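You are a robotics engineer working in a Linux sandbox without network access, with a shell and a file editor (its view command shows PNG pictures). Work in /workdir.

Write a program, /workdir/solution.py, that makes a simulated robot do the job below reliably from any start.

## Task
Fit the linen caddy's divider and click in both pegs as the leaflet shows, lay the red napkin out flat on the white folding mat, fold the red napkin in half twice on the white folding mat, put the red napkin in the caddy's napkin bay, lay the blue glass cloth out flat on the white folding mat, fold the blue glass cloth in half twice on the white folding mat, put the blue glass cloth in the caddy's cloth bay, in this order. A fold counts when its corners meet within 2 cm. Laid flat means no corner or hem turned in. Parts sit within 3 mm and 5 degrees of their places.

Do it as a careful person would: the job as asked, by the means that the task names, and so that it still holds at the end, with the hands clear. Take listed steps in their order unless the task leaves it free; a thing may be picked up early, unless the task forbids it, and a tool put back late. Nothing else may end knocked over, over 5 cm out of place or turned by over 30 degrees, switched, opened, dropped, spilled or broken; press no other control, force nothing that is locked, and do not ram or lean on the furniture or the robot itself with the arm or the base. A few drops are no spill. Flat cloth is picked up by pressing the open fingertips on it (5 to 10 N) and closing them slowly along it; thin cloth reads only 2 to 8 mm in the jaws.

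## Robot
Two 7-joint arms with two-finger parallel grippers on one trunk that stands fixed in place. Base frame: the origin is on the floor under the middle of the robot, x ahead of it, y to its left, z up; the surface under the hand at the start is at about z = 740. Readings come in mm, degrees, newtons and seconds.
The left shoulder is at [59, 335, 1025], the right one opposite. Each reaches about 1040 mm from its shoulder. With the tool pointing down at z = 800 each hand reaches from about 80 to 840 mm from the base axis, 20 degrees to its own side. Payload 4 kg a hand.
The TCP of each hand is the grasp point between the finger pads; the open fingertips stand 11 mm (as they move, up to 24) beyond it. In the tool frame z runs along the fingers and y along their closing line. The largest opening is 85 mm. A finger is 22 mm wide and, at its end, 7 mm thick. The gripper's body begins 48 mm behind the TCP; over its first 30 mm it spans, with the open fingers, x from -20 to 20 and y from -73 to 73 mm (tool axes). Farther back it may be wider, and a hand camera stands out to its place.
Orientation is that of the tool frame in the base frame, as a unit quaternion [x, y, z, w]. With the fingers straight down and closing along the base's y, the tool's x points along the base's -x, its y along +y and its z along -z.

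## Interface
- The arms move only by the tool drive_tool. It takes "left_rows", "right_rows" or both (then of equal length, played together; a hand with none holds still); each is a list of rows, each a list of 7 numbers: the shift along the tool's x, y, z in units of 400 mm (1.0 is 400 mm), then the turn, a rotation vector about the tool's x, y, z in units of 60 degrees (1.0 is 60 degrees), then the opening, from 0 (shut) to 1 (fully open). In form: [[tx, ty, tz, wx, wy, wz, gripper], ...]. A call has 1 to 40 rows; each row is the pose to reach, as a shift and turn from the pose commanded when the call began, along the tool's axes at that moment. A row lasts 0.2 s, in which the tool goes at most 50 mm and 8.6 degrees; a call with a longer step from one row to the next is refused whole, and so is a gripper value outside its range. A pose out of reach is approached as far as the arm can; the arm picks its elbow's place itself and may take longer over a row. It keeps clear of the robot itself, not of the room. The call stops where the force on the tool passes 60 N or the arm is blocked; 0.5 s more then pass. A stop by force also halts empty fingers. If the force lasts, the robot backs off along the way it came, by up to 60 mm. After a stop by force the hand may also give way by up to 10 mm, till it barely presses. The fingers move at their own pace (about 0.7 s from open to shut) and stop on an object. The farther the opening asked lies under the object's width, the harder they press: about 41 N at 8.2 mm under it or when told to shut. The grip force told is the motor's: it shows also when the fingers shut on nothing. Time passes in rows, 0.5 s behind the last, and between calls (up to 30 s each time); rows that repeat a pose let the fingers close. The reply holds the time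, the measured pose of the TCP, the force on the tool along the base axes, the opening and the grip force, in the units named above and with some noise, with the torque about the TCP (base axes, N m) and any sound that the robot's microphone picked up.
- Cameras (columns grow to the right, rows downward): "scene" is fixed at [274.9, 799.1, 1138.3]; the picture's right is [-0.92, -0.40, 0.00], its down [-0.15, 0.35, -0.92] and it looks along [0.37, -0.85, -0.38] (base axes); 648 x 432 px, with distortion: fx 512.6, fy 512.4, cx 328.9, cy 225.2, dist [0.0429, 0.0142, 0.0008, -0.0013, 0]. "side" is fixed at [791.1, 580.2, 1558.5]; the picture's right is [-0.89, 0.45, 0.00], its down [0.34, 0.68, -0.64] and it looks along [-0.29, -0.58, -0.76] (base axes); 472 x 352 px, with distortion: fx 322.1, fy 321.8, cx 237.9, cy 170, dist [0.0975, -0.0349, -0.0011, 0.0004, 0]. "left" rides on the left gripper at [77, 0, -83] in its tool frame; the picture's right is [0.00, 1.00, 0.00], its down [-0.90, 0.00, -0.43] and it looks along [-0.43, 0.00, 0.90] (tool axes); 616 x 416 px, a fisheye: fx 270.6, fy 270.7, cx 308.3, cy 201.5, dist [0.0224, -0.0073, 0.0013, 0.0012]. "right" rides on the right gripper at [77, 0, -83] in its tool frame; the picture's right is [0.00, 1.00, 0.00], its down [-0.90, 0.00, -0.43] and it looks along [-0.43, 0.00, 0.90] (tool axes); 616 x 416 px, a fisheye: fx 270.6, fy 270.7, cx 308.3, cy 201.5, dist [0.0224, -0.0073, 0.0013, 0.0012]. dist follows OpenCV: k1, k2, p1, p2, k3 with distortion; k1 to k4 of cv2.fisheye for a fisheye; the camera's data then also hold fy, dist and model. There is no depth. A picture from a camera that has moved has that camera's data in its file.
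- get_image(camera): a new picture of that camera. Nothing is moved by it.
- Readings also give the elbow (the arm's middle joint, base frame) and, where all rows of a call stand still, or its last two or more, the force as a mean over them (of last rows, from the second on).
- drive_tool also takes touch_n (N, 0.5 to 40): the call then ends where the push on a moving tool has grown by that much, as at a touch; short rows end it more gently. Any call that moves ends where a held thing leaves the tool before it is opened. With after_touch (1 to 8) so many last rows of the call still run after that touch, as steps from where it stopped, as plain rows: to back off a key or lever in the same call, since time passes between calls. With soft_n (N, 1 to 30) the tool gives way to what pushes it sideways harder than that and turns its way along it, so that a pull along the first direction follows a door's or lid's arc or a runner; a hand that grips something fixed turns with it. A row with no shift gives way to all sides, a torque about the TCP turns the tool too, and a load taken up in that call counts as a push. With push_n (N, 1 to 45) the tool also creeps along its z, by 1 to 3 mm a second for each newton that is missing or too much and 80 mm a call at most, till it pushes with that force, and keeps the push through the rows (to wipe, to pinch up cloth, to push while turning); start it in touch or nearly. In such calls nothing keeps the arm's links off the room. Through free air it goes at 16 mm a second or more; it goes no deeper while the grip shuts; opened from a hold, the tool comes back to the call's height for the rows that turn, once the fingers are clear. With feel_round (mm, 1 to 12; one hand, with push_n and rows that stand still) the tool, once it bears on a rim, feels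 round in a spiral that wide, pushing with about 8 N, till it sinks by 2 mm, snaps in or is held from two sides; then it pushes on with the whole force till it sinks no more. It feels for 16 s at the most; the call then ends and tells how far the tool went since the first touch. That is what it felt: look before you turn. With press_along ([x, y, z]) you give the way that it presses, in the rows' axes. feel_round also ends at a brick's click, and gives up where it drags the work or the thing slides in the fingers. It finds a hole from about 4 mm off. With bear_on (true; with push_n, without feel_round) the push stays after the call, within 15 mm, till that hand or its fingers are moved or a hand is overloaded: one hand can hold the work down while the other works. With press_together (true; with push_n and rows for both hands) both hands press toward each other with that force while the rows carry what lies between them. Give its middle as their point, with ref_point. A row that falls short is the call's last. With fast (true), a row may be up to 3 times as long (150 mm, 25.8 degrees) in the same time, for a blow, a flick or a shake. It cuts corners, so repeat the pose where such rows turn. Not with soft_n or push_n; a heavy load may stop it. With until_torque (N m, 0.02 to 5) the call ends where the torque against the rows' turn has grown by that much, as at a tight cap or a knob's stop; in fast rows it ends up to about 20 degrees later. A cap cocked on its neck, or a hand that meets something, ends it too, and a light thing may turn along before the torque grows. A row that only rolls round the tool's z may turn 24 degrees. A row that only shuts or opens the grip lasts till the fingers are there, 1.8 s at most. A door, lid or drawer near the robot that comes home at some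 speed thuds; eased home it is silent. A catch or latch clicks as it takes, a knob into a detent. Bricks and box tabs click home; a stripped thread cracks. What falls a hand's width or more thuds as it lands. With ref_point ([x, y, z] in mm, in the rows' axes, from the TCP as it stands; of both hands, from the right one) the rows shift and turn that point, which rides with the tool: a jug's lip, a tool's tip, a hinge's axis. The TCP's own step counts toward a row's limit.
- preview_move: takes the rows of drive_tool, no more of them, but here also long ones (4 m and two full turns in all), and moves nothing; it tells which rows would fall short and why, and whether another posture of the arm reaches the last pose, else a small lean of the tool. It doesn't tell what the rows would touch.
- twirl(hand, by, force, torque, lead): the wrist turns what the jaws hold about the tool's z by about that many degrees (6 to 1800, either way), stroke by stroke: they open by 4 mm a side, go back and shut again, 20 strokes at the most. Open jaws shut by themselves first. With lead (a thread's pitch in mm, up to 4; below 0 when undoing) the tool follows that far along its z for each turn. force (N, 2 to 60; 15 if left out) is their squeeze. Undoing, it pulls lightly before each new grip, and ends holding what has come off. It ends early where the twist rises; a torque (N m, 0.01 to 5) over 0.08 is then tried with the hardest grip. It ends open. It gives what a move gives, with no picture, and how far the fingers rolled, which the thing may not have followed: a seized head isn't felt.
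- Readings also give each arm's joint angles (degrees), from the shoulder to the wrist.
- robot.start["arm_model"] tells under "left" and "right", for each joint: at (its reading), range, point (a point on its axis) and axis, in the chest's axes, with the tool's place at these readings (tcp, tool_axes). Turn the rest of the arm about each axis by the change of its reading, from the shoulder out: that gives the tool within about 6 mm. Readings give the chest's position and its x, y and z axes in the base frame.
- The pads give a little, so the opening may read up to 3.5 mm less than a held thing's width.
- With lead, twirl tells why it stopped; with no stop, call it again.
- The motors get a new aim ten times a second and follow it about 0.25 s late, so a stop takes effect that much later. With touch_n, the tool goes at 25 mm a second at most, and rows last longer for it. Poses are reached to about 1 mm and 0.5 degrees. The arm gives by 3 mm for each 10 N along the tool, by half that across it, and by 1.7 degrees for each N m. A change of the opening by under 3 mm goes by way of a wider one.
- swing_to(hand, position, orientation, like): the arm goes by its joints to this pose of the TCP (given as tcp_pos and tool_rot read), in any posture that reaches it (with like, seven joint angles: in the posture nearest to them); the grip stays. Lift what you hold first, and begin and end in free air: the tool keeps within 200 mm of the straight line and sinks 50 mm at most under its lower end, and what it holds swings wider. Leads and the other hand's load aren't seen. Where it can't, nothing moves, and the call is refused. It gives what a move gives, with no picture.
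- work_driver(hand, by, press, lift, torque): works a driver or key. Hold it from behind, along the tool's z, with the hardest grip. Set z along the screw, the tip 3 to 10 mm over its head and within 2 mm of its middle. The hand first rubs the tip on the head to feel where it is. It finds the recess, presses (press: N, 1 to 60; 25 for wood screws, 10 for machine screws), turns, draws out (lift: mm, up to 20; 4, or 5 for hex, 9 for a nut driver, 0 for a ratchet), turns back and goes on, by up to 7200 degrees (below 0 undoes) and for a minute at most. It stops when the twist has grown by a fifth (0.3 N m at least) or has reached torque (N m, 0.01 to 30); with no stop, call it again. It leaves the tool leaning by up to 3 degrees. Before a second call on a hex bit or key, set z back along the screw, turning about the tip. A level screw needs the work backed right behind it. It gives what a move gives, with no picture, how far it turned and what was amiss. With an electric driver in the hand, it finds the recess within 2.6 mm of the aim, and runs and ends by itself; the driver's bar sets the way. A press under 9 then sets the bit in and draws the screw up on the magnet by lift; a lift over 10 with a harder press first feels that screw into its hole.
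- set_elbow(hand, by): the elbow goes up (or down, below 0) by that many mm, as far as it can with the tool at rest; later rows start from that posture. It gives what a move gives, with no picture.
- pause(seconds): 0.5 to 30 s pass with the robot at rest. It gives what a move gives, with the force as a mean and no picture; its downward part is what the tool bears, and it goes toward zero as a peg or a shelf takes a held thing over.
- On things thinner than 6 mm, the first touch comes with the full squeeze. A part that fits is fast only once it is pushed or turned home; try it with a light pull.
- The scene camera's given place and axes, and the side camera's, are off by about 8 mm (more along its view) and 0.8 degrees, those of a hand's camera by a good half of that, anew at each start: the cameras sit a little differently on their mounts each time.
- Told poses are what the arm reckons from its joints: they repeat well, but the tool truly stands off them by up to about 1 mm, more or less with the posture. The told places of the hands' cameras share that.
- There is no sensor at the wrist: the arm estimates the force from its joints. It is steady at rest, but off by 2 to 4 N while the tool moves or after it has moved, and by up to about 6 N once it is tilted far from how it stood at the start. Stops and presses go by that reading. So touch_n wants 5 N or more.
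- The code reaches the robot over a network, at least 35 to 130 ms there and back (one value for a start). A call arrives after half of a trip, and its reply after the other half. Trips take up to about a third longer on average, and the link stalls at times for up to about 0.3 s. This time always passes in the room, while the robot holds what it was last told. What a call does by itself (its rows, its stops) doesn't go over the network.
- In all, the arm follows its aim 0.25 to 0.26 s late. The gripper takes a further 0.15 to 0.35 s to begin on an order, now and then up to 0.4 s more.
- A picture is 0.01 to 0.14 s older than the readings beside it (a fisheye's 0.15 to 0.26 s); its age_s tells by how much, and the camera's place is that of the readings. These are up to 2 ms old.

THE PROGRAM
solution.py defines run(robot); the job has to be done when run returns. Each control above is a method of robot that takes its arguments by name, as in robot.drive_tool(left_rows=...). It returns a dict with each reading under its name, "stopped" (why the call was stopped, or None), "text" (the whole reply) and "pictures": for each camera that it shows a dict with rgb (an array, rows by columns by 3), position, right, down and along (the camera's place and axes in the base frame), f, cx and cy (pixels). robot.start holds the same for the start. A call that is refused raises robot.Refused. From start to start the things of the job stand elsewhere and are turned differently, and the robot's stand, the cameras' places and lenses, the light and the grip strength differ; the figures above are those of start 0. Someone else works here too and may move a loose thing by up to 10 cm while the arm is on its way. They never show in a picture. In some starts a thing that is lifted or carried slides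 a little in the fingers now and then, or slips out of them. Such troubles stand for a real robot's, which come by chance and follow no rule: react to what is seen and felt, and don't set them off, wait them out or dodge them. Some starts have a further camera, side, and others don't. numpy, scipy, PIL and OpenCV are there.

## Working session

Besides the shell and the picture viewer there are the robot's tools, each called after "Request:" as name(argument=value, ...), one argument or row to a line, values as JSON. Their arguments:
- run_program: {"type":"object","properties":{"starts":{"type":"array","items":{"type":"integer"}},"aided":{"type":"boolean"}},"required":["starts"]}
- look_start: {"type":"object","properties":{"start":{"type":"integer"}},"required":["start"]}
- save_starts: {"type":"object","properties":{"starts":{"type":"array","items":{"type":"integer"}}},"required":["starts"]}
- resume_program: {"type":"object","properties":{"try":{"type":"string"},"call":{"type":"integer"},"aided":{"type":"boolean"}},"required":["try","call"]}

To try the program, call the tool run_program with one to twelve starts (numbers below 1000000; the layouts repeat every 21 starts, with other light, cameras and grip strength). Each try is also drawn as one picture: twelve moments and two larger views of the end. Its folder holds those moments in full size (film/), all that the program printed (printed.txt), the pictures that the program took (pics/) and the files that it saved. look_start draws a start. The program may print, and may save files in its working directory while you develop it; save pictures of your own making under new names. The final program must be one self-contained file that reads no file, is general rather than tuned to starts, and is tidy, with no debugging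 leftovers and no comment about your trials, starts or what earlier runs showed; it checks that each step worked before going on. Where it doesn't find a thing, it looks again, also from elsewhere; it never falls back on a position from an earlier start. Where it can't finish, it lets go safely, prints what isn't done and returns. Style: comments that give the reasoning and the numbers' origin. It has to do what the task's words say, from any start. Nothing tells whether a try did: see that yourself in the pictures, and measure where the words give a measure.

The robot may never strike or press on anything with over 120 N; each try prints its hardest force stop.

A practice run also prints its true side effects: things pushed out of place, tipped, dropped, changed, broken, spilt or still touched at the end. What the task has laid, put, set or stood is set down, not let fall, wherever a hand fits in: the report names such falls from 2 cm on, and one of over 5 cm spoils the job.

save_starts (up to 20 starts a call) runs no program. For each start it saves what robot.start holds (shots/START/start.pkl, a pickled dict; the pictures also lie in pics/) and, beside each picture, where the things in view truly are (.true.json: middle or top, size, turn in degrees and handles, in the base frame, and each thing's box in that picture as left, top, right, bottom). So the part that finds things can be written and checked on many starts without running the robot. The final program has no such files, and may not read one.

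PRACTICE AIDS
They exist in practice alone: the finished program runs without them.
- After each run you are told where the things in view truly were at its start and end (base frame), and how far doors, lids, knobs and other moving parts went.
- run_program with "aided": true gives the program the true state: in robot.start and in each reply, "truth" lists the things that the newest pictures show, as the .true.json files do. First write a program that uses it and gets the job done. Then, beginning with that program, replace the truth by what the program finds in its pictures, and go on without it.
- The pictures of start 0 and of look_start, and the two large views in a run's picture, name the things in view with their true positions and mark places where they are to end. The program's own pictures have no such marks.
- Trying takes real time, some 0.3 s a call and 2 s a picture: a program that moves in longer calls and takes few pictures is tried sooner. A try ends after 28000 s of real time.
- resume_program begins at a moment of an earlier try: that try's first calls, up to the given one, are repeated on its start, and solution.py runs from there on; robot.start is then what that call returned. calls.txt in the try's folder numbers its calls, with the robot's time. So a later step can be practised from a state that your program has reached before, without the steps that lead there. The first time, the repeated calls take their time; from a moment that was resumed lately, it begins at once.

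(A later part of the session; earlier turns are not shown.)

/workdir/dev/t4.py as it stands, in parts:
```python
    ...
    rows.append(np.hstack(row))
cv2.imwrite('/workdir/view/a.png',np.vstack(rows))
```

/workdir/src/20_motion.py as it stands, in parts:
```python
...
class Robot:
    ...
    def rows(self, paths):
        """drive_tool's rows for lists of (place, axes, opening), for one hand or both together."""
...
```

Request:
run_program(
  starts=[3,29,55,83,90,123,128,150,176,202,230,237],
  aided=true,
)

```text
start 3: the program ran to its end; ended at 403 s after 191 calls; force stops 0; side effects: none; picture: runs/034_start3/film.png
truly, at the start (base frame, mm): caddy divider middle [685.0, -76.0, 779.0], turned -94.0 degrees; red marker peg middle [747.0, -62.0, 754.0], turned 161.0 degrees; blue marker peg middle [669.0, 115.0, 754.0], turned 66.0 degrees; red napkin middle [398.0, -328.0, 759.0], its own corners [[420.0, -340.0, 741.0], [323.0, -248.0, 741.0], [317.0, -292.0, 741.0], [392.0, -376.0, 741.0]], 25% lying open; white folding mat top [448.0, -35.0, 742.0], turned 90.0 degrees; caddy's napkin bay top [389.0, 253.0, 744.0], turned 90.0 degrees; blue glass cloth middle [541.0, -462.0, 762.0], its own corners [[471.0, -461.0, 743.0], [511.0, -524.0, 741.0], [593.0, -514.0, 741.0], [527.0, -440.0, 741.0]], 23% lying open; caddy's cloth bay top [585.0, 253.0, 744.0], turned 90.0 degrees; linen caddy middle [487.0, 266.0, 760.0], turned 0.0 degrees; parts holder middle [668.0, -74.0, 754.0], turned -94.0 degrees; leaflet middle [884.0, -2.0, 873.0], turned -89.0 degrees
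truly, at the end (base frame, mm): caddy divider middle [685.0, -76.0, 779.0], turned -94.0 degrees; red marker peg middle [747.0, -62.0, 754.0], turned 161.0 degrees; blue marker peg middle [669.0, 115.0, 754.0], turned 66.0 degrees; red napkin middle [387.0, -78.0, 752.0], its own corners [[417.0, -109.0, 756.0], [325.0, -253.0, 749.0], [486.0, -82.0, 744.0], [336.0, 69.0, 754.0]], 41% lying open; white folding mat top [448.0, -35.0, 742.0], turned 90.0 degrees; caddy's napkin bay top [389.0, 253.0, 744.0], turned 90.0 degrees; blue glass cloth middle [541.0, -462.0, 762.0], its own corners [[471.0, -461.0, 743.0], [511.0, -524.0, 741.0], [593.0, -514.0, 741.0], [527.0, -440.0, 741.0]], 23% lying open; caddy's cloth bay top [585.0, 253.0, 744.0], turned 90.0 degrees; linen caddy middle [487.0, 266.0, 760.0], turned 0.0 degrees; parts holder middle [668.0, -74.0, 754.0], turned -94.0 degrees; descaler carton middle [389.0, 540.0, 749.0], turned -4.0 degrees
truly, parts that move: brown mailer right inner wall turns from 90 (shut) to 0 (open) degrees: 0 at the start, 0 to 0 on the way, 0 at the end; brown mailer right wall top turns from 90 (shut) to 0 (open) degrees: 0 at the start, 0 to 0 on the way, 0 at the end; brown mailer right outer wall turns from 90 (shut) to 0 (open) degrees: -0 at the start, -0 to -0 on the way, -0 at the end; brown mailer right back ear turns from 90 (shut) to 0 (open) degrees: 0 at the start, 0 to 0 on the way, 0 at the end; brown mailer right lid wing turns from 90 (shut) to 0 (open) degrees: 0 at the start, 0 to 0 on the way, 0 at the end; brown mailer right front ear turns from 90 (shut) to 0 (open) degrees: -0 at the start, -0 to -0 on the way, -0 at the end

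start 29: the program ran to its end; ended at 332 s after 151 calls; force stops 0; side effects: none; picture: runs/034_start29/film.png
truly, at the start (base frame, mm): caddy divider middle [718.0, -96.0, 779.0], turned -89.0 degrees; red marker peg middle [721.0, -231.0, 754.0], turned 170.0 degrees; blue marker peg middle [798.0, -93.0, 754.0], turned -102.0 degrees; red napkin middle [448.0, -378.0, 759.0], its own corners [[470.0, -390.0, 741.0], [373.0, -298.0, 741.0], [367.0, -342.0, 741.0], [442.0, -426.0, 741.0]], 25% lying open; white folding mat top [498.0, -85.0, 742.0], turned 90.0 degrees; caddy's napkin bay top [439.0, 203.0, 744.0], turned 90.0 degrees; blue glass cloth middle [591.0, -512.0, 762.0], its own corners [[521.0, -511.0, 743.0], [561.0, -574.0, 741.0], [643.0, -564.0, 741.0], [577.0, -490.0, 741.0]], 23% lying open; caddy's cloth bay top [635.0, 203.0, 744.0], turned 90.0 degrees; linen caddy middle [537.0, 216.0, 760.0], turned 0.0 degrees; parts holder middle [701.0, -97.0, 754.0], turned -89.0 degrees
truly, at the end (base frame, mm): caddy divider middle [718.0, -96.0, 779.0], turned -89.0 degrees; red marker peg middle [721.0, -231.0, 754.0], turned 170.0 degrees; blue marker peg middle [798.0, -93.0, 754.0], turned -102.0 degrees; red napkin middle [453.0, -378.0, 755.0], its own corners [[470.0, -390.0, 741.0], [405.0, -277.0, 741.0], [363.0, -348.0, 741.0], [442.0, -426.0, 741.0]], 27% lying open; white folding mat top [498.0, -85.0, 742.0], turned 90.0 degrees; caddy's napkin bay top [439.0, 204.0, 744.0], turned 90.0 degrees; blue glass cloth middle [491.0, 447.0, 755.0], its own corners [[608.0, 569.0, 752.0], [583.0, 458.0, 741.0], [518.0, 305.0, 741.0], [501.0, 393.0, 741.0]], 37% lying open; caddy's cloth bay top [635.0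, 203.0, 744.0], turned 90.0 degrees; descaler carton middle [439.0, 490.0, 749.0], turned -4.0 degrees; brown mailer right inner wall middle [462.0, 602.0, 741.0], turned to 0.0 degrees (shut 90.0, open 0.0); test strip case middle [564.0, 495.0, 748.0], turned 5.0 degrees; brown mailer right wall top middle [462.0, 639.0, 741.0], turned to 0.0 degrees (shut 90.0, open 0.0); brown mailer right outer wall middle [462.0, 677.0, 741.0], turned to -0.0 degrees (shut 90.0, open 0.0); brown mailer right back ear middle [549.0, 691.0, 741.0], turned to 0.0 degrees (shut 90.0, open 0.0); brown mailer right front ear middle [375.0, 691.0, 741.0], turned to -0.0 degrees (shut 90.0, open 0.0); brown mailer right lid wing middle [637.0, 698.0, 741.0], turned to 0.0 degrees (shut 90.0, open 0.0)
truly, parts that move: brown mailer right inner wall turns from 90 (shut) to 0 (open) degrees: 0 at the start, 0 to 0 on the way, 0 at the end; brown mailer right wall top turns from 90 (shut) to 0 (open) degrees: 0 at the start, 0 to 0 on the way, 0 at the end; brown mailer right outer wall turns from 90 (shut) to 0 (open) degrees: -0 at the start, -0 to -0 on the way, -0 at the end; brown mailer right back ear turns from 90 (shut) to 0 (open) degrees: 0 at the start, 0 to 0 on the way, 0 at the end; brown mailer right front ear turns from 90 (shut) to 0 (open) degrees: -0 at the start, -0 to -0 on the way, -0 at the end; brown mailer right lid wing turns from 90 (shut) to 0 (open) degrees: 0 at the start, 0 to 0 on the way, 0 at the end

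start 55: the program ran to its end; ended at 264 s after 105 calls; force stops 0; side effects: none; picture: runs/034_start55/film.png
truly, at the start (base frame, mm): caddy divider middle [687.0, -114.0, 779.0], turned -94.0 degrees; red marker peg middle [701.0, -278.0, 754.0], turned -161.0 degrees; blue marker peg middle [740.0, -220.0, 754.0], turned 172.0 degrees; red napkin middle [398.0, -428.0, 759.0], its own corners [[420.0, -440.0, 741.0], [322.0, -348.0, 741.0], [317.0, -392.0, 741.0], [392.0, -477.0, 741.0]], 25% lying open; white folding mat top [447.0, -135.0, 742.0], turned 90.0 degrees; caddy's napkin bay top [389.0, 153.0, 744.0], turned 90.0 degrees; blue glass cloth middle [541.0, -562.0, 762.0], its own corners [[471.0, -561.0, 743.0], [510.0, -624.0, 741.0], [592.0, -614.0, 741.0], [527.0, -540.0, 741.0]], 23% lying open; caddy's cloth bay top [585.0, 153.0, 744.0], turned 90.0 degrees; linen caddy middle [487.0, 165.0, 760.0], turned 0.0 degrees; parts holder middle [670.0, -113.0, 754.0], turned -94.0 degrees
truly, at the end (base frame, mm): caddy divider middle [687.0, -114.0, 779.0], turned -94.0 degrees; red marker peg middle [701.0, -278.0, 754.0], turned -161.0 degrees; blue marker peg middle [740.0, -220.0, 754.0], turned 172.0 degrees; red napkin middle [390.0, 160.0, 751.0], its own corners [[303.0, 111.0, 748.0], [319.0, 126.0, 744.0], [344.0, 71.0, 754.0], [335.0, 107.0, 747.0]], 27% lying open; white folding mat top [447.0, -135.0, 742.0], turned 90.0 degrees; caddy's napkin bay top [389.0, 153.0, 744.0], turned 90.0 degrees; blue glass cloth middle [541.0, -562.0, 762.0], its own corners [[471.0, -561.0, 743.0], [510.0, -624.0, 741.0], [592.0, -614.0, 741.0], [527.0, -540.0, 741.0]], 23% lying open; caddy's cloth bay top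 [585.0, 153.0, 744.0], turned 90.0 degrees; linen caddy middle [487.0, 165.0, 760.0], turned 0.0 degrees; descaler carton middle [389.0, 440.0, 749.0], turned -4.0 degrees; test strip case middle [514.0, 445.0, 748.0], turned 5.0 degrees
truly, parts that move: brown mailer right inner wall turns from 90 (shut) to 0 (open) degrees: 0 at the start, 0 to 0 on the way, 0 at the end; brown mailer right wall top turns from 90 (shut) to 0 (open) degrees: 0 at the start, 0 to 0 on the way, 0 at the end; brown mailer right outer wall turns from 90 (shut) to 0 (open) degrees: -0 at the start, -0 to -0 on the way, -0 at the end; brown mailer right back ear turns from 90 (shut) to 0 (open) degrees: 0 at the start, 0 to 0 on the way, 0 at the end; brown mailer right lid wing turns from 90 (shut) to 0 (open) degrees: 0 at the start, 0 to 0 on the way, 0 at the end; brown mailer right front ear turns from 90 (shut) to 0 (open) degrees: -0 at the start, -0 to -0 on the way, -0 at the end

start 83: the program ran to its end; ended at 373 s after 164 calls; force stops 0; side effects: none; picture: runs/034_start83/film.png
truly, at the start (base frame, mm): caddy divider middle [718.0, -83.0, 779.0], turned -90.0 degrees; red marker peg middle [772.0, -58.0, 754.0], turned -129.0 degrees; blue marker peg middle [729.0, -262.0, 754.0], turned -54.0 degrees; red napkin middle [448.0, -428.0, 759.0], its own corners [[470.0, -440.0, 741.0], [373.0, -348.0, 741.0], [367.0, -392.0, 741.0], [442.0, -476.0, 741.0]], 25% lying open; white folding mat top [498.0, -135.0, 742.0], turned 90.0 degrees; caddy's napkin bay top [439.0, 153.0, 744.0], turned 90.0 degrees; blue glass cloth middle [591.0, -562.0, 762.0], its own corners [[521.0, -561.0, 743.0], [561.0, -624.0, 741.0], [643.0, -614.0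, 741.0], [577.0, -540.0, 741.0]], 23% lying open; caddy's cloth bay top [635.0, 153.0, 744.0], turned 90.0 degrees; linen caddy middle [537.0, 166.0, 760.0], turned 0.0 degrees; parts holder middle [701.0, -83.0, 754.0], turned -90.0 degrees
truly, at the end (base frame, mm): caddy divider middle [718.0, -83.0, 779.0], turned -90.0 degrees; red marker peg middle [772.0, -58.0, 754.0], turned -129.0 degrees; blue marker peg middle [729.0, -262.0, 754.0], turned -54.0 degrees; red napkin middle [449.0, -440.0, 756.0], its own corners [[470.0, -448.0, 741.0], [369.0, -369.0, 741.0], [360.0, -408.0, 741.0], [440.0, -485.0, 741.0]], 27% lying open; white folding mat top [498.0, -135.0, 742.0], turned 90.0 degrees; caddy's napkin bay top [441.0, 155.0, 744.0], turned 91.0 degrees; blue glass cloth middle [420.0, -72.0, 749.0], its own corners [[437.0, -188.0, 756.0], [314.0, 30.0, 749.0], [493.0, -76.0, 755.0], [557.0, -149.0, 743.0]], 49% lying open; caddy's cloth bay top [637.0, 157.0, 744.0], turned 91.0 degrees; linen caddy middle [539.0, 168.0, 760.0], turned 1.0 degrees; parts holder middle [701.0, -83.0, 754.0], turned -90.0 degrees; descaler carton middle [439.0, 440.0, 749.0], turned -4.0 degrees
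truly, parts that move: brown mailer right inner wall turns from 90 (shut) to 0 (open) degrees: 0 at the start, 0 to 0 on the way, 0 at the end; brown mailer right wall top turns from 90 (shut) to 0 (open) degrees: 0 at the start, 0 to 0 on the way, 0 at the end; brown mailer right outer wall turns from 90 (shut) to 0 (open) degrees: -0 at the start, -0 to -0 on the way, -0 at the end; brown mailer right back ear turns from 90 (shut) to 0 (open) degrees: 0 at the start, 0 to 0 on the way, 0 at the end; brown mailer right front ear turns from 90 (shut) to 0 (open) degrees: -0 at the start, -0 to -0 on the way, -0 at the end; brown mailer right lid wing turns from 90 (shut) to 0 (open) degrees: 0 at the start, 0 to 0 on the way, 0 at the end

start 90: the program ran to its end; ended at 302 s after 135 calls; force stops 0; side effects: none; picture: runs/034_start90/film.png
truly, at the start (base frame, mm): caddy divider middle [720.0, -19.0, 779.0], turned -89.0 degrees; red marker peg middle [789.0, 12.0, 754.0], turned 161.0 degrees; blue marker peg middle [796.0, -65.0, 754.0], turned -132.0 degrees; red napkin middle [448.0, -328.0, 759.0], its own corners [[470.0, -340.0, 741.0], [373.0, -248.0, 741.0], [367.0, -292.0, 741.0], [442.0, -376.0, 741.0]], 25% lying open; white folding mat top [498.0, -35.0, 742.0], turned 90.0 degrees; caddy's napkin bay top [439.0, 253.0, 744.0], turned 90.0 degrees; blue glass cloth middle [591.0, -462.0, 762.0], its own corners [[521.0, -461.0, 743.0], [561.0, -524.0, 741.0], [643.0, -514.0, 741.0], [577.0, -440.0, 741.0]], 23% lying open; caddy's cloth bay top [635.0, 253.0, 744.0], turned 90.0 degrees; linen caddy middle [537.0, 266.0, 760.0], turned 0.0 degrees; parts holder middle [703.0, -19.0, 754.0], turned -89.0 degrees
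truly, at the end (base frame, mm): caddy divider middle [720.0, -19.0, 779.0], turned -89.0 degrees; red marker peg middle [789.0, 12.0, 754.0], turned 161.0 degrees; blue marker peg middle [796.0, -65.0, 754.0], turned -132.0 degrees; red napkin middle [510.0, -51.0, 744.0], its own corners [[382.0, -217.0, 743.0], [645.0, -172.0, 760.0], [641.0, 94.0, 754.0], [354.0, 74.0, 749.0]], 96% lying open; white folding mat top [498.0, -35.0, 742.0], turned 90.0 degrees; caddy's napkin bay top [439.0, 253.0, 744.0], turned 90.0 degrees; blue glass cloth middle [591.0, -462.0, 762.0], its own corners [[521.0, -461.0, 743.0], [561.0, -524.0, 741.0], [643.0, -514.0, 741.0], [577.0, -440.0, 741.0]], 23% lying open; caddy's cloth bay top [635.0, 253.0, 744.0], turned 90.0 degrees; parts holder middle [703.0, -19.0, 754.0], turned -89.0 degrees; linen caddy middle [537.0, 266.0, 760.0], turned 0.0 degrees; leaflet middle [971.0, 101.0, 873.0], turned -92.0 degrees; test strip case middle [564.0, 545.0, 748.0], turned 5.0 degrees
truly, parts that move: brown mailer right inner wall turns from 90 (shut) to 0 (open) degrees: 0 at the start, 0 to 0 on the way, 0 at the end; brown mailer right wall top turns from 90 (shut) to 0 (open) degrees: 0 at the start, 0 to 0 on the way, 0 at the end; brown mailer right outer wall turns from 90 (shut) to 0 (open) degrees: -0 at the start, -0 to -0 on the way, -0 at the end; brown mailer right back ear turns from 90 (shut) to 0 (open) degrees: 0 at the start, 0 to 0 on the way, 0 at the end; brown mailer right front ear turns from 90 (shut) to 0 (open) degrees: -0 at the start, -0 to -0 on the way, -0 at the end

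start 123: the program ran to its end; ended at 372 s after 157 calls; force stops 0; side effects: glass cloth is still touched; picture: runs/034_start123/film.png
truly, at the start (base frame, mm): caddy divider middle [725.0, -35.0, 779.0], turned -90.0 degrees; red marker peg middle [755.0, -163.0, 754.0], turned 36.0 degrees; blue marker peg middle [746.0, 119.0, 754.0], turned -7.0 degrees; red napkin middle [448.0, -328.0, 759.0], its own corners [[470.0, -340.0, 741.0], [373.0, -248.0, 741.0], [367.0, -292.0, 741.0], [442.0, -376.0, 741.0]], 25% lying open; white folding mat top [498.0, -35.0, 742.0], turned 90.0 degrees; caddy's napkin bay top [439.0, 253.0, 744.0], turned 90.0 degrees; blue glass cloth middle [591.0, -462.0, 762.0], its own corners [[521.0, -461.0, 743.0], [561.0, -524.0, 741.0], [643.0, -514.0, 741.0], [577.0, -440.0, 741.0]], 23% lying open; caddy's cloth bay top [635.0, 253.0, 744.0], turned 90.0 degrees; linen caddy middle [537.0, 266.0, 760.0], turned 0.0 degrees; parts holder middle [708.0, -35.0, 754.0], turned -90.0 degrees; leaflet middle [919.0, 144.0, 873.0], turned -87.0 degrees
truly, at the end (base frame, mm): caddy divider middle [725.0, -35.0, 779.0], turned -90.0 degrees; red marker peg middle [755.0, -163.0, 754.0], turned 36.0 degrees; blue marker peg middle [746.0, 119.0, 754.0], turned -7.0 degrees; red napkin middle [447.0, -344.0, 756.0], its own corners [[472.0, -350.0, 741.0], [361.0, -280.0, 741.0], [359.0, -309.0, 741.0], [441.0, -387.0, 741.0]], 26% lying open; white folding mat top [498.0, -35.0, 742.0], turned 90.0 degrees; caddy's napkin bay top [439.0, 253.0, 744.0], turned 90.0 degrees; blue glass cloth middle [522.0, -47.0, 754.0], its own corners [[580.0, 93.0, 811.0], [443.0, 88.0, 760.0], [396.0, -179.0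, 746.0], [626.0, -158.0, 750.0]], 71% lying open; caddy's cloth bay top [635.0, 253.0, 744.0], turned 90.0 degrees; linen caddy middle [537.0, 266.0, 760.0], turned 0.0 degrees; parts holder middle [708.0, -35.0, 754.0], turned -90.0 degrees; leaflet middle [919.0, 144.0, 873.0], turned -87.0 degrees
truly, parts that move: brown mailer right inner wall turns from 90 (shut) to 0 (open) degrees: 0 at the start, 0 to 0 on the way, 0 at the end; brown mailer right wall top turns from 90 (shut) to 0 (open) degrees: 0 at the start, 0 to 0 on the way, 0 at the end; brown mailer right outer wall turns from 90 (shut) to 0 (open) degrees: -0 at the start, -0 to -0 on the way, -0 at the end; brown mailer right back ear turns from 90 (shut) to 0 (open) degrees: 0 at the start, 0 to 0 on the way, 0 at the end; brown mailer right front ear turns from 90 (shut) to 0 (open) degrees: -0 at the start, -0 to -0 on the way, -0 at the end

start 128: the program ran to its end; ended at 429 s after 180 calls; force stops 0; side effects: table napkin is still touched; picture: runs/034_start128/film.png
truly, at the start (base frame, mm): caddy divider middle [738.0, -37.0, 779.0], turned -89.0 degrees; red marker peg middle [790.0, 111.0, 754.0], turned -141.0 degrees; blue marker peg middle [710.0, 89.0, 754.0], turned 102.0 degrees; red napkin middle [448.0, -328.0, 759.0], its own corners [[470.0, -340.0, 741.0], [373.0, -248.0, 741.0], [367.0, -292.0, 741.0], [442.0, -376.0, 741.0]], 25% lying open; white folding mat top [498.0, -35.0, 742.0], turned 90.0 degrees; caddy's napkin bay top [439.0, 253.0, 744.0], turned 90.0 degrees; blue glass cloth middle [591.0, -462.0, 762.0], its own corners [[521.0, -461.0, 743.0], [561.0, -524.0, 741.0], [643.0, -514.0, 741.0], [577.0, -440.0, 741.0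]], 23% lying open; caddy's cloth bay top [635.0, 253.0, 744.0], turned 90.0 degrees; linen caddy middle [537.0, 266.0, 760.0], turned 0.0 degrees; parts holder middle [721.0, -37.0, 754.0], turned -89.0 degrees
truly, at the end (base frame, mm): caddy divider middle [738.0, -37.0, 779.0], turned -89.0 degrees; red marker peg middle [790.0, 111.0, 754.0], turned -141.0 degrees; blue marker peg middle [710.0, 89.0, 754.0], turned 102.0 degrees; red napkin middle [417.0, -26.0, 753.0], its own corners [[552.0, -40.0, 768.0], [384.0, -200.0, 750.0], [447.0, 5.0, 746.0], [371.0, 94.0, 777.0]], 51% lying open; white folding mat top [498.0, -35.0, 742.0], turned 90.0 degrees; caddy's napkin bay top [439.0, 253.0, 744.0], turned 90.0 degrees; blue glass cloth middle [591.0, -462.0, 762.0], its own corners [[521.0, -461.0, 743.0], [561.0, -524.0, 741.0], [643.0, -514.0, 741.0], [577.0, -440.0, 741.0]], 23% lying open; caddy's cloth bay top [635.0, 253.0, 744.0], turned 90.0 degrees; linen caddy middle [537.0, 266.0, 760.0], turned 0.0 degrees; parts holder middle [721.0, -37.0, 754.0], turned -89.0 degrees; descaler carton middle [439.0, 540.0, 749.0], turned -4.0 degrees
truly, parts that move: brown mailer right inner wall turns from 90 (shut) to 0 (open) degrees: 0 at the start, 0 to 0 on the way, 0 at the end; brown mailer right wall top turns from 90 (shut) to 0 (open) degrees: 0 at the start, 0 to 0 on the way, 0 at the end; brown mailer right outer wall turns from 90 (shut) to 0 (open) degrees: -0 at the start, -0 to -0 on the way, -0 at the end; brown mailer right back ear turns from 90 (shut) to 0 (open) degrees: 0 at the start, 0 to 0 on the way, 0 at the end; brown mailer right front ear turns from 90 (shut) to 0 (open) degrees: -0 at the start, -0 to -0 on the way,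 -0 at the end

start 150: the program ran to its end; ended at 365 s after 172 calls; force stops 1, the hardest at 60 N; side effects: linen caddy is still touched; glass cloth is still touched; picture: runs/034_start150/film.png
truly, at the start (base frame, mm): caddy divider middle [685.0, -76.0, 779.0], turned -94.0 degrees; red marker peg middle [747.0, -62.0, 754.0], turned 161.0 degrees; blue marker peg middle [669.0, 115.0, 754.0], turned 66.0 degrees; red napkin middle [398.0, -328.0, 759.0], its own corners [[420.0, -340.0, 741.0], [323.0, -248.0, 741.0], [317.0, -292.0, 741.0], [392.0, -376.0, 741.0]], 25% lying open; white folding mat top [448.0, -35.0, 742.0], turned 90.0 degrees; caddy's napkin bay top [389.0, 253.0, 744.0], turned 90.0 degrees; blue glass cloth middle [541.0, -462.0, 762.0], its own corners [[471.0, -461.0, 743.0], [511.0, -524.0, 741.0], [593.0, -514.0, 741.0], [527.0, -440.0, 741.0]], 23% lying open; caddy's cloth bay top [585.0, 253.0, 744.0], turned 90.0 degrees; linen caddy middle [487.0, 266.0, 760.0], turned 0.0 degrees; parts holder middle [668.0, -74.0, 754.0], turned -94.0 degrees
truly, at the end (base frame, mm): 
truly, parts that move: brown mailer right inner wall turns from 90 (shut) to 0 (open) degrees: 0 at the start, 0 to 0 on the way, 0 at the end; brown mailer right wall top turns from 90 (shut) to 0 (open) degrees: 0 at the start, 0 to 0 on the way, 0 at the end; brown mailer right outer wall turns from 90 (shut) to 0 (open) degrees: -0 at the start, -0 to -0 on the way, -0 at the end; brown mailer right back ear turns from 90 (shut) to 0 (open) degrees: 0 at the start, 0 to 0 on the way, 0 at the end; brown mailer right lid wing turns from 90 (shut) to 0 (open) degrees: 0 at the start, 0 to 0 on the way, 0 at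 the end; brown mailer right front ear turns from 90 (shut) to 0 (open) degrees: -0 at the start, -0 to -0 on the way, -0 at the end

start 176: the program ran to its end; ended at 317 s after 136 calls; force stops 0; side effects: table napkin is still touched; picture: runs/034_start176/film.png
truly, at the start (base frame, mm): caddy divider middle [718.0, -96.0, 779.0], turned -89.0 degrees; red marker peg middle [721.0, -231.0, 754.0], turned 170.0 degrees; blue marker peg middle [798.0, -93.0, 754.0], turned -102.0 degrees; red napkin middle [448.0, -378.0, 759.0], its own corners [[470.0, -390.0, 741.0], [373.0, -298.0, 741.0], [367.0, -342.0, 741.0], [442.0, -426.0, 741.0]], 25% lying open; white folding mat top [498.0, -85.0, 742.0], turned 90.0 degrees; caddy's napkin bay top [439.0, 203.0, 744.0], turned 90.0 degrees; blue glass cloth middle [591.0, -512.0, 762.0], its own corners [[521.0, -511.0, 743.0], [561.0, -574.0, 741.0], [643.0, -564.0, 741.0], [577.0, -490.0, 741.0]], 23% lying open; caddy's cloth bay top [635.0, 203.0, 744.0], turned 90.0 degrees; linen caddy middle [537.0, 216.0, 760.0], turned 0.0 degrees; parts holder middle [701.0, -97.0, 754.0], turned -89.0 degrees
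truly, at the end (base frame, mm): caddy divider middle [718.0, -96.0, 779.0], turned -89.0 degrees; red marker peg middle [721.0, -231.0, 754.0], turned 170.0 degrees; blue marker peg middle [798.0, -93.0, 754.0], turned -102.0 degrees; red napkin middle [454.0, -58.0, 747.0], its own corners [[607.0, 90.0, 745.0], [331.0, 82.0, 767.0], [304.0, -193.0, 751.0], [593.0, -199.0, 755.0]], 98% lying open; white folding mat top [498.0, -85.0, 742.0], turned 90.0 degrees; caddy's napkin bay top [439.0, 203.0, 744.0], turned 90.0 degrees; blue glass cloth middle [591.0, -512.0, 762.0], its own corners [[521.0, -511.0, 743.0], [561.0, -574.0, 741.0], [643.0, -564.0, 741.0], [577.0, -490.0, 741.0]], 23% lying open; caddy's cloth bay top [635.0, 203.0, 744.0], turned 90.0 degrees; descaler carton middle [439.0, 490.0, 749.0], turned -4.0 degrees; brown mailer right inner wall middle [462.0, 602.0, 741.0], turned to 0.0 degrees (shut 90.0, open 0.0); test strip case middle [564.0, 495.0, 748.0], turned 5.0 degrees; linen caddy middle [537.0, 216.0, 760.0], turned 0.0 degrees; brown mailer right wall top middle [462.0, 639.0, 741.0], turned to 0.0 degrees (shut 90.0, open 0.0); brown mailer right outer wall middle [462.0, 677.0, 741.0], turned to -0.0 degrees (shut 90.0, open 0.0); brown mailer right back ear middle [549.0, 691.0, 741.0], turned to 0.0 degrees (shut 90.0, open 0.0); brown mailer right front ear middle [375.0, 691.0, 741.0], turned to -0.0 degrees (shut 90.0, open 0.0)
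truly, parts that move: brown mailer right inner wall turns from 90 (shut) to 0 (open) degrees: 0 at the start, 0 to 0 on the way, 0 at the end; brown mailer right wall top turns from 90 (shut) to 0 (open) degrees: 0 at the start, 0 to 0 on the way, 0 at the end; brown mailer right outer wall turns from 90 (shut) to 0 (open) degrees: -0 at the start, -0 to -0 on the way, -0 at the end; brown mailer right back ear turns from 90 (shut) to 0 (open) degrees: 0 at the start, 0 to 0 on the way, 0 at the end; brown mailer right front ear turns from 90 (shut) to 0 (open) degrees: -0 at the start, -0 to -0 on the way, -0 at the end; brown mailer right lid wing turns from 90 (shut) to 0 (open) degrees: 0 at the start, 0 to 0 on the way, 0 at the end

start 202: the program ran to its end; ended at 370 s after 169 calls; force stops 0; side effects: none; picture: runs/034_start202/film.png
truly, at the start (base frame, mm): caddy divider middle [687.0, -114.0, 779.0], turned -94.0 degrees; red marker peg middle [701.0, -278.0, 754.0], turned -161.0 degrees; blue marker peg middle [740.0, -220.0, 754.0], turned 172.0 degrees; red napkin middle [398.0, -428.0, 759.0], its own corners [[420.0, -440.0, 741.0], [322.0, -348.0, 741.0], [317.0, -392.0, 741.0], [392.0, -477.0, 741.0]], 25% lying open; white folding mat top [447.0, -135.0, 742.0], turned 90.0 degrees; caddy's napkin bay top [389.0, 153.0, 744.0], turned 90.0 degrees; blue glass cloth middle [541.0, -562.0, 762.0], its own corners [[471.0, -561.0, 743.0], [510.0, -624.0, 741.0], [592.0, -614.0, 741.0], [527.0, -540.0, 741.0]], 23% lying open; caddy's cloth bay top [585.0, 153.0, 744.0], turned 90.0 degrees; linen caddy middle [487.0, 165.0, 760.0], turned 0.0 degrees; parts holder middle [670.0, -113.0, 754.0], turned -94.0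 degrees
truly, at the end (base frame, mm): caddy divider middle [687.0, -114.0, 779.0], turned -94.0 degrees; red marker peg middle [701.0, -278.0, 754.0], turned -161.0 degrees; blue marker peg middle [740.0, -220.0, 754.0], turned 172.0 degrees; red napkin middle [410.0, -250.0, 751.0], its own corners [[604.0, -195.0, 746.0], [375.0, -251.0, 751.0], [244.0, -194.0, 751.0], [317.0, -232.0, 743.0]], 40% lying open; white folding mat top [447.0, -135.0, 742.0], turned 90.0 degrees; caddy's napkin bay top [389.0, 153.0, 744.0], turned 90.0 degrees; blue glass cloth middle [452.0, -116.0, 744.0], its own corners [[601.0, -265.0, 743.0], [598.0, -6.0, 743.0], [305.0, 24.0, 748.0], [333.0, -219.0, 752.0]], 97% lying open; caddy's cloth bay top [585.0, 153.0, 744.0], turned 90.0 degrees; brown mailer right inner wall middle [412.0, 552.0, 741.0], turned to 0.0 degrees (shut 90.0, open 0.0); test strip case middle [514.0, 445.0, 748.0], turned 5.0 degrees; brown mailer right wall top middle [412.0, 589.0, 741.0], turned to 0.0 degrees (shut 90.0, open 0.0); descaler carton middle [389.0, 440.0, 749.0], turned -4.0 degrees; brown mailer right outer wall middle [412.0, 627.0, 741.0], turned to -0.0 degrees (shut 90.0, open 0.0); brown mailer right back ear middle [499.0, 641.0, 741.0], turned to 0.0 degrees (shut 90.0, open 0.0); brown mailer right lid wing middle [587.0, 647.0, 741.0], turned to 0.0 degrees (shut 90.0, open 0.0); brown mailer right front ear middle [325.0, 641.0, 741.0], turned to -0.0 degrees (shut 90.0, open 0.0)
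truly, parts that move: brown mailer right inner wall turns from 90 (shut) to 0 (open) degrees: 0 at the start, 0 to 0 on the way, 0 at the end; brown mailer right wall top turns from 90 (shut) to 0 (open) degrees: 0 at the start, 0 to 0 on the way, 0 at the end; brown mailer right outer wall turns from 90 (shut) to 0 (open) degrees: -0 at the start, -0 to -0 on the way, -0 at the end; brown mailer right back ear turns from 90 (shut) to 0 (open) degrees: 0 at the start, 0 to 0 on the way, 0 at the end; brown mailer right lid wing turns from 90 (shut) to 0 (open) degrees: 0 at the start, 0 to 0 on the way, 0 at the end; brown mailer right front ear turns from 90 (shut) to 0 (open) degrees: -0 at the start, -0 to -0 on the way, -0 at the end

start 230: the program ran to its end; ended at 365 s after 158 calls; force stops 0; side effects: none; picture: runs/034_start230/film.png
truly, at the start (base frame, mm): caddy divider middle [718.0, -83.0, 779.0], turned -90.0 degrees; red marker peg middle [772.0, -58.0, 754.0], turned -129.0 degrees; blue marker peg middle [729.0, -262.0, 754.0], turned -54.0 degrees; red napkin middle [448.0, -428.0, 759.0], its own corners [[470.0, -440.0, 741.0], [373.0, -348.0, 741.0], [367.0, -392.0, 741.0], [442.0, -476.0, 741.0]], 25% lying open; white folding mat top [498.0, -135.0, 742.0], turned 90.0 degrees; caddy's napkin bay top [439.0, 153.0, 744.0], turned 90.0 degrees; blue glass cloth middle [591.0, -562.0, 762.0], its own corners [[521.0, -561.0, 743.0], [561.0, -624.0, 741.0], [643.0, -614.0, 741.0], [577.0, -540.0, 741.0]], 23% lying open; caddy's cloth bay top [635.0, 153.0, 744.0], turned 90.0 degrees; linen caddy middle [537.0, 166.0, 760.0], turned 0.0 degrees; parts holder middle [701.0, -83.0, 754.0], turned -90.0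 degrees
truly, at the end (base frame, mm): caddy divider middle [718.0, -83.0, 779.0], turned -90.0 degrees; red marker peg middle [772.0, -58.0, 754.0], turned -129.0 degrees; blue marker peg middle [729.0, -262.0, 754.0], turned -54.0 degrees; red napkin middle [456.0, -141.0, 748.0], its own corners [[652.0, -233.0, 743.0], [513.0, -13.0, 755.0], [376.0, -17.0, 743.0], [381.0, -261.0, 747.0]], 68% lying open; white folding mat top [498.0, -135.0, 742.0], turned 90.0 degrees; caddy's napkin bay top [439.0, 153.0, 744.0], turned 90.0 degrees; blue glass cloth middle [591.0, -562.0, 762.0], its own corners [[521.0, -561.0, 743.0], [561.0, -624.0, 741.0], [643.0, -614.0, 741.0], [577.0, -540.0, 741.0]], 23% lying open; caddy's cloth bay top [635.0, 153.0, 744.0], turned 90.0 degrees; linen caddy middle [537.0, 166.0, 760.0], turned 0.0 degrees; parts holder middle [701.0, -83.0, 754.0], turned -90.0 degrees; descaler carton middle [439.0, 440.0, 749.0], turned -4.0 degrees
truly, parts that move: brown mailer right inner wall turns from 90 (shut) to 0 (open) degrees: 0 at the start, 0 to 0 on the way, 0 at the end; brown mailer right wall top turns from 90 (shut) to 0 (open) degrees: 0 at the start, 0 to 0 on the way, 0 at the end; brown mailer right outer wall turns from 90 (shut) to 0 (open) degrees: -0 at the start, -0 to -0 on the way, -0 at the end; brown mailer right back ear turns from 90 (shut) to 0 (open) degrees: 0 at the start, 0 to 0 on the way, 0 at the end; brown mailer right front ear turns from 90 (shut) to 0 (open) degrees: -0 at the start, -0 to -0 on the way, -0 at the end; brown mailer right lid wing turns from 90 (shut) to 0 (open) degrees: 0 at the start, 0 to 0 on the way, 0 at the end

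start 237: the program ran to its end; ended at 423 s after 181 calls; force stops 0; side effects: none; picture: runs/034_start237/film.png
truly, at the start (base frame, mm): caddy divider middle [720.0, -19.0, 779.0], turned -89.0 degrees; red marker peg middle [789.0, 12.0, 754.0], turned 161.0 degrees; blue marker peg middle [796.0, -65.0, 754.0], turned -132.0 degrees; red napkin middle [448.0, -328.0, 759.0], its own corners [[470.0, -340.0, 741.0], [373.0, -248.0, 741.0], [367.0, -292.0, 741.0], [442.0, -376.0, 741.0]], 25% lying open; white folding mat top [498.0, -35.0, 742.0], turned 90.0 degrees; caddy's napkin bay top [439.0, 253.0, 744.0], turned 90.0 degrees; blue glass cloth middle [591.0, -462.0, 762.0], its own corners [[521.0, -461.0, 743.0], [561.0, -524.0, 741.0], [643.0, -514.0, 741.0], [577.0, -440.0, 741.0]], 23% lying open; caddy's cloth bay top [635.0, 253.0, 744.0], turned 90.0 degrees; linen caddy middle [537.0, 266.0, 760.0], turned 0.0 degrees; parts holder middle [703.0, -19.0, 754.0], turned -89.0 degrees
truly, at the end (base frame, mm): caddy divider middle [720.0, -19.0, 779.0], turned -89.0 degrees; red marker peg middle [789.0, 12.0, 754.0], turned 161.0 degrees; blue marker peg middle [796.0, -65.0, 754.0], turned -132.0 degrees; red napkin middle [420.0, -359.0, 756.0], its own corners [[454.0, -350.0, 741.0], [318.0, -330.0, 741.0], [321.0, -376.0, 741.0], [438.0, -396.0, 740.0]], 26% lying open; white folding mat top [498.0, -35.0, 742.0], turned 90.0 degrees; caddy's napkin bay top [440.0, 254.0, 744.0], turned 90.0 degrees; blue glass cloth middle [583.0, 8.0, 747.0], its own corners [[599.0, 114.0, 745.0], [654.0, -148.0, 743.0], [434.0, -103.0, 750.0], [479.0, 151.0, 745.0]], 72% lying open; caddy's cloth bay top [636.0,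 255.0, 744.0], turned 90.0 degrees; parts holder middle [703.0, -19.0, 754.0], turned -89.0 degrees; linen caddy middle [538.0, 267.0, 760.0], turned 0.0 degrees; leaflet middle [971.0, 101.0, 873.0], turned -92.0 degrees; test strip case middle [564.0, 545.0, 748.0], turned 5.0 degrees
truly, parts that move: brown mailer right inner wall turns from 90 (shut) to 0 (open) degrees: 0 at the start, 0 to 0 on the way, 0 at the end; brown mailer right wall top turns from 90 (shut) to 0 (open) degrees: 0 at the start, 0 to 0 on the way, 0 at the end; brown mailer right outer wall turns from 90 (shut) to 0 (open) degrees: -0 at the start, -0 to -0 on the way, -0 at the end; brown mailer right back ear turns from 90 (shut) to 0 (open) degrees: 0 at the start, 0 to 0 on the way, 0 at the end; brown mailer right front ear turns from 90 (shut) to 0 (open) degrees: -0 at the start, -0 to -0 on the way, -0 at the end
```

```bash
cd /workdir; for d in $(ls -dtr runs/034_*); do echo "== $d $(grep -m1 '^red\|^blue' $d/log.txt | cut -c1-120)"; grep 'ONCE t\|TWICE t\|STOWED t\|SETBACK\|Laying\|CHECKPOINT flat\|CHECKPOINT end\|SHORT\|PREVIEW\|travel' $d/log.txt | grep -v 'CHECKPOINT [OTS]' | cut -c1-200; done
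```

```text
== runs/034_start55 red {'from_corner': 16, 'short': 3, 'drop': 10, 'pitch': 20, 'stroke': 10, 'stow': 'spine'}
travel: an arm is wound up
SHORT [('left hand out of reach, approached as far as the arm can', 'row 3 (row 3: joint 6 at its end (1 is at the shoulder); short by 20.0 mm and 0.0 degrees)')] {'l': [24, 75, 14, 5, -26, 118, -160]
CHECKPOINT flat t 167.7 real 352 cpu 8
ONCE t=204 sides [147, 294, 146, 303] ERR [((0, 1), [-19, -15, 13]), ((3, 2), [-9, -3, 7])] z [2, 15, 7, 0] top 15
TWICE t=233 sides [142, 164, 143, 207] SPREAD xy 179 3d 179 [[13, 51], [-4, 40], [81, -18], [-89, -74]] z [1, 16, 13, 11] top 24
STOWED t=264 sides [142, 171, 177, 140] SPREAD xy 60 3d 61 [[-22, 7], [-6, 22], [19, -33], [10, 3]] z [6, 2, 12, 5] top 32 in bay [-87. -81.] [86. 86.]
CHECKPOINT end t 263.7 real 632 cpu 11
== runs/034_start90 red {'from_corner': 30, 'short': 3, 'drop': 10, 'pitch': 20, 'stroke': 10, 'stow': 'corner'}
SETBACK the red cloth won't lie flat
CHECKPOINT end t 302.0 real 707 cpu 11
== runs/034_start176 red {'from_corner': 30, 'short': 3, 'drop': 10, 'pitch': 20, 'stroke': 10, 'stow': 'spine'}
SETBACK the red cloth won't lie flat
CHECKPOINT end t 316.7 real 698 cpu 12
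== runs/034_start29 blue {'from_corner': 30, 'short': 3, 'drop': 10, 'pitch': 20, 'stroke': 10, 'stow': 'corner'}
SETBACK the blue cloth is not to be seen
CHECKPOINT end t 331.9 real 945 cpu 12
== runs/034_start230 red {'from_corner': 16, 'short': 3, 'drop': 10, 'pitch': 20, 'stroke': 10, 'stow': 'corner'}
 243:0.0Laying out the red cloth: the cloth slid from the fingers.
SETBACK the red cloth won't lie flat
CHECKPOINT end t 364.7 real 883 cpu 14
== runs/034_start83 blue {'from_corner': 16, 'short': 3, 'drop': 10, 'pitch': 20, 'stroke': 10, 'stow': 'side'}
Laying out the blue cloth: the fingers missed the cloth.
SETBACK the blue cloth won't lie flat
CHECKPOINT end t 372.9 real 957 cpu 13
== runs/034_start3 red {'from_corner': 30, 'short': 3, 'drop': 10, 'pitch': 20, 'stroke': 10, 'stow': 'side'}
travel: an arm is wound up
 245:0.0 254:1.5 264:2.9Laying out the red cloth: stopped in row 1 (right hand): the held thing left the tool; the commanded pose is now the measured one.
SETBACK the red cloth won't lie flat
CHECKPOINT end t 402.6 real 1016 cpu 12
== runs/034_start123 blue {'from_corner': 30, 'short': 3, 'drop': 10, 'pitch': 20, 'stroke': 10, 'stow': 'spine'}
travel: an arm is wound up
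travel: an arm is wound up
SHORT [('left hand out of reach, approached as far as the arm can', 'row 16 (row 16: joint 1 at its end (1 is at the shoulder); short by 8.0 mm and 4.0 degrees)')] {'l': [175, -85, 95, 45, 58, 103, -1
Laying out the blue cloth: a pose is out of reach.
travel: an arm is wound up
SHORT [('left hand out of reach, approached as far as the arm can', 'row 1 (row 1: joint 1 at its end (1 is at the shoulder); short by 20.0 mm and 0.0 degrees)')] {'l': [176, -85, 90, 44, 61, 106, -16
SETBACK the left arm finds no way
CHECKPOINT end t 371.8 real 952 cpu 11
== runs/034_start237 blue {'from_corner': 16, 'short': 3, 'drop': 10, 'pitch': 20, 'stroke': 10, 'stow': 'spine'}
travel: an arm is wound up
travel: an arm is wound up
SETBACK the blue cloth won't lie flat
CHECKPOINT end t 423.0 real 1018 cpu 12
== runs/034_start150 blue {'from_corner': 16, 'short': 3, 'drop': 10, 'pitch': 20, 'stroke': 10, 'stow': 'corner'}
Laying out the blue cloth: stopped in row 3 (right hand): the held thing left the tool; the commanded pose is now the measured one.
Laying out the blue cloth: stopped in row 5 (left hand): the held thing left the tool; the commanded pose is now the measured one.
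travel: an arm is wound up
Laying out the blue cloth: stopped in row 4 (left hand): the held thing left the tool; the commanded pose is now the measured one.
SETBACK stopped in row 18 (right hand): the force on the tool passed its limit at 60 N (the readings are from after the stop); the commanded pose is now the measured one
CHECKPOINT end t 364.8 real 1122 cpu 11
== runs/034_start202 blue {'from_corner': 30, 'short': 3, 'drop': 10, 'pitch': 20, 'stroke': 10, 'stow': 'side'}
travel: an arm is wound up
Laying out the blue cloth: the fingers missed the cloth.
SETBACK the blue cloth won't lie flat
CHECKPOINT end t 369.9 real 1121 cpu 11
== runs/034_start128 red {'from_corner': 16, 'short': 3, 'drop': 10, 'pitch': 20, 'stroke': 10, 'stow': 'side'}
travel: an arm is wound up
travel: an arm is wound up
travel: an arm is wound up
 187:0.0 192:2.6 198:-1.0 212:-1.2 223:-0.1Laying out the red cloth: stopped in row 1 (left hand): the held thing left the tool; the commanded pose is now the measured one.
SETBACK the red cloth won't lie flat
CHECKPOINT end t 428.5 real 1204 cpu 12
```

```bash
cd /workdir; cat > dev/rows.py <<'EOF'
"""rows.py scale RUN... : one row of (whole) look sketches per run -> view/a.png"""
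import sys,glob,cv2,numpy as np,re
sc=float(sys.argv[1]); rows=[]
for r in sys.argv[2:]:
    log=open('/workdir/runs/%s/log.txt'%r).read()
    ok=[int(m.group(1)) for m in re.finditer(r'LOOK (\d+) \w+ area.*whole True',log)]
    ims=[cv2.resize(cv2.imread('/workdir/runs/%s/look%02d.jpg'%(r,k))[20:500,20:500],None,fx=sc,fy=sc,interpolation=cv2.INTER_AREA) for k in ok]
    for im,k in zip(ims,ok): cv2.putText(im,'%s:%d'%(r.split('start')[1],k),(2,im.shape[0]-4),0,0.5,(0,0,0),2)
    rows.append(ims)
n=min(max(map(len,rows)),int(1900/(480*sc))); out=[]
for ims in rows:
    for a in range(0,len(ims),n):
        part=ims[a:a+n]; out.append(np.hstack(part+[np.zeros_like(ims[0])]*(n-len(part))))
cv2.imwrite('/workdir/view/a.png',np.vstack(out))
EOF
python3 dev/rows.py 0.48 034_start3 034_start90 034_start128 034_start176 034_start230 034_start55
```

```text
(no output)
```

View /workdir/view/a.png

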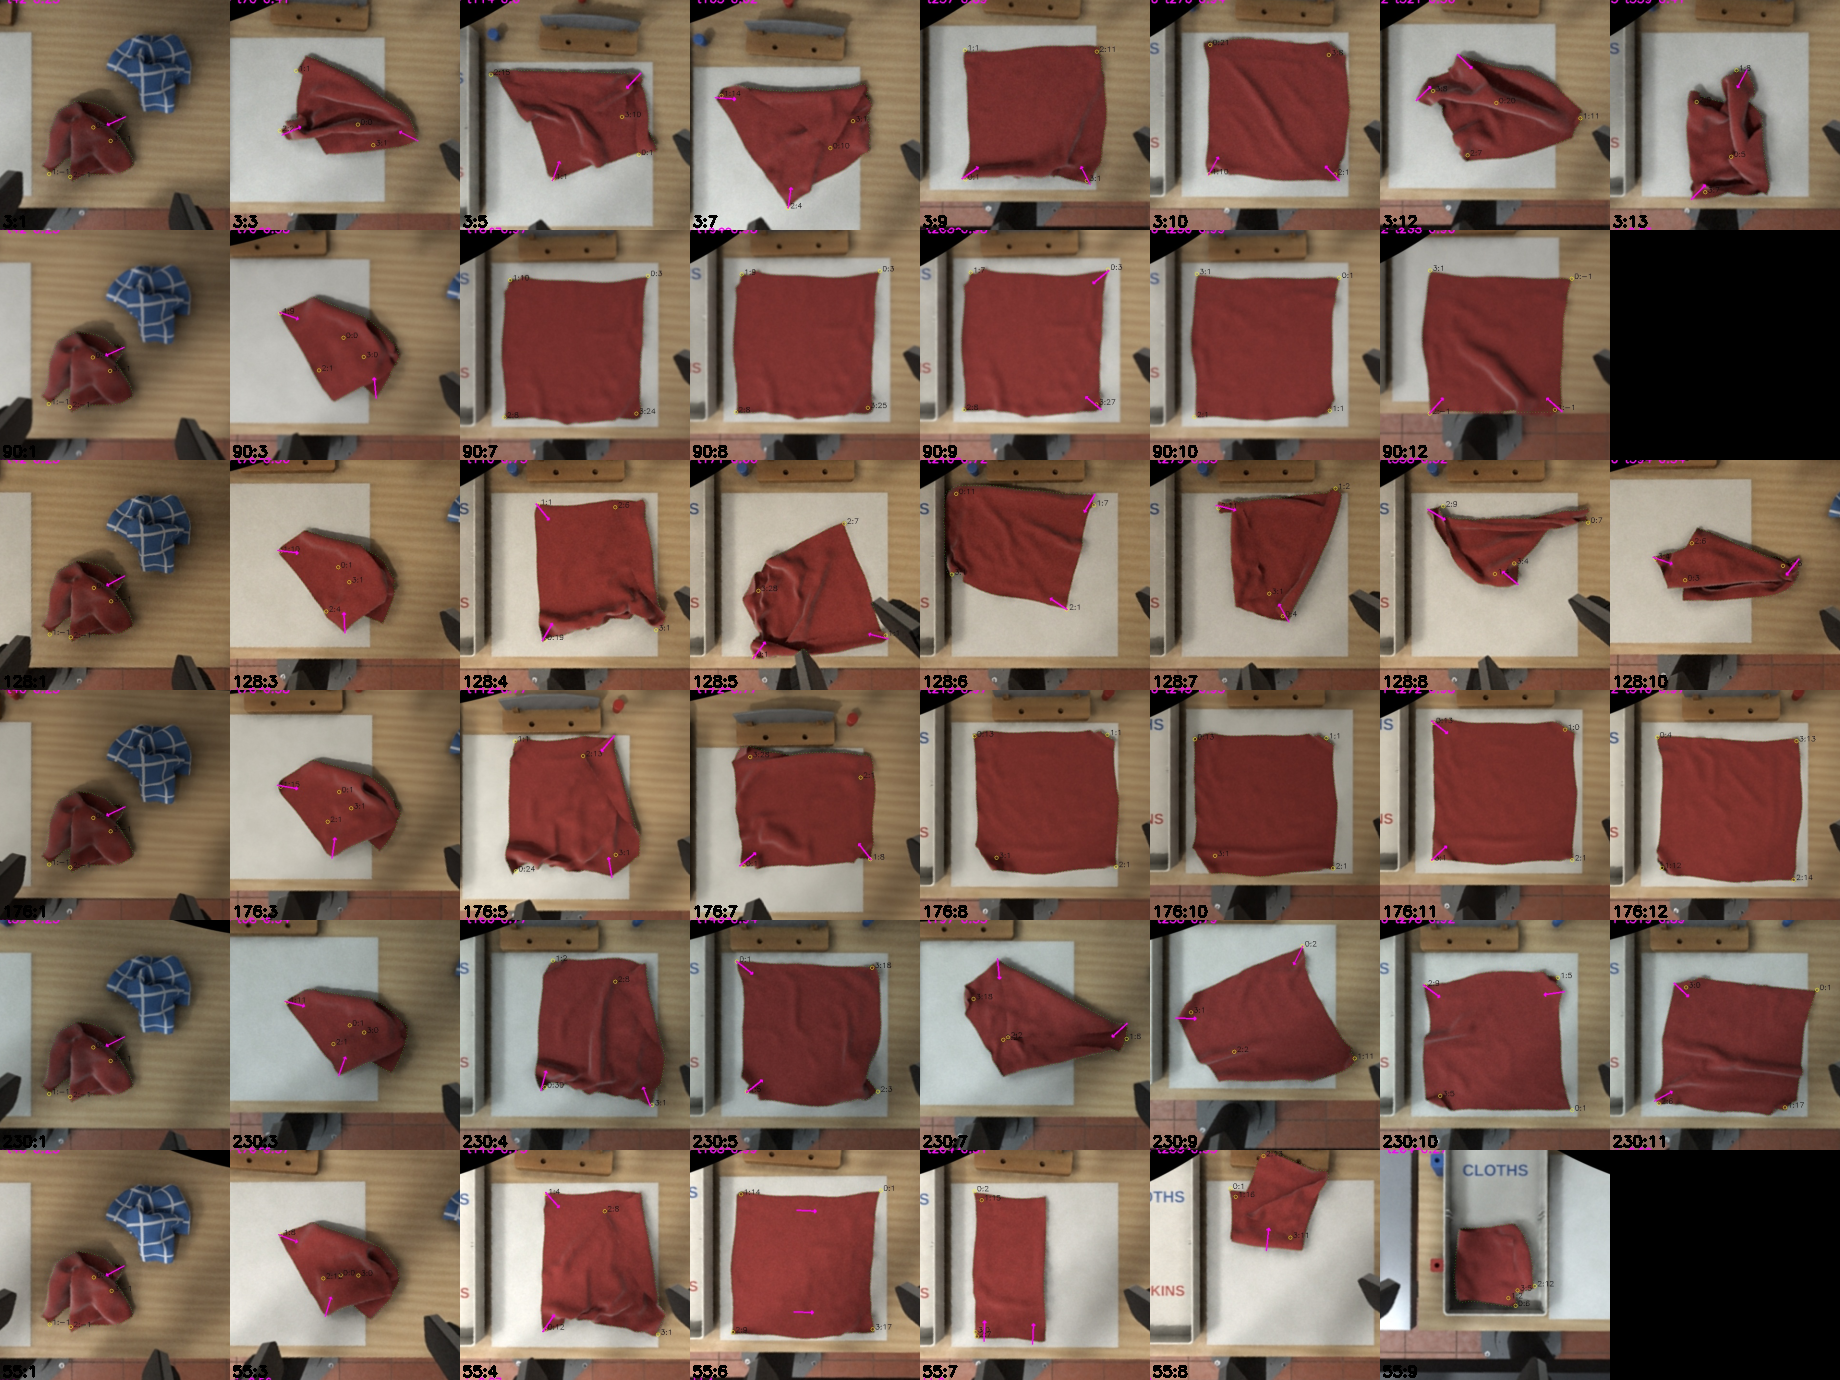

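```bash
cd /workdir; python3 dev/rows.py 0.48 034_start29 034_start83 034_start123 034_start150 034_start202 034_start237
```

```text
(no output)
```

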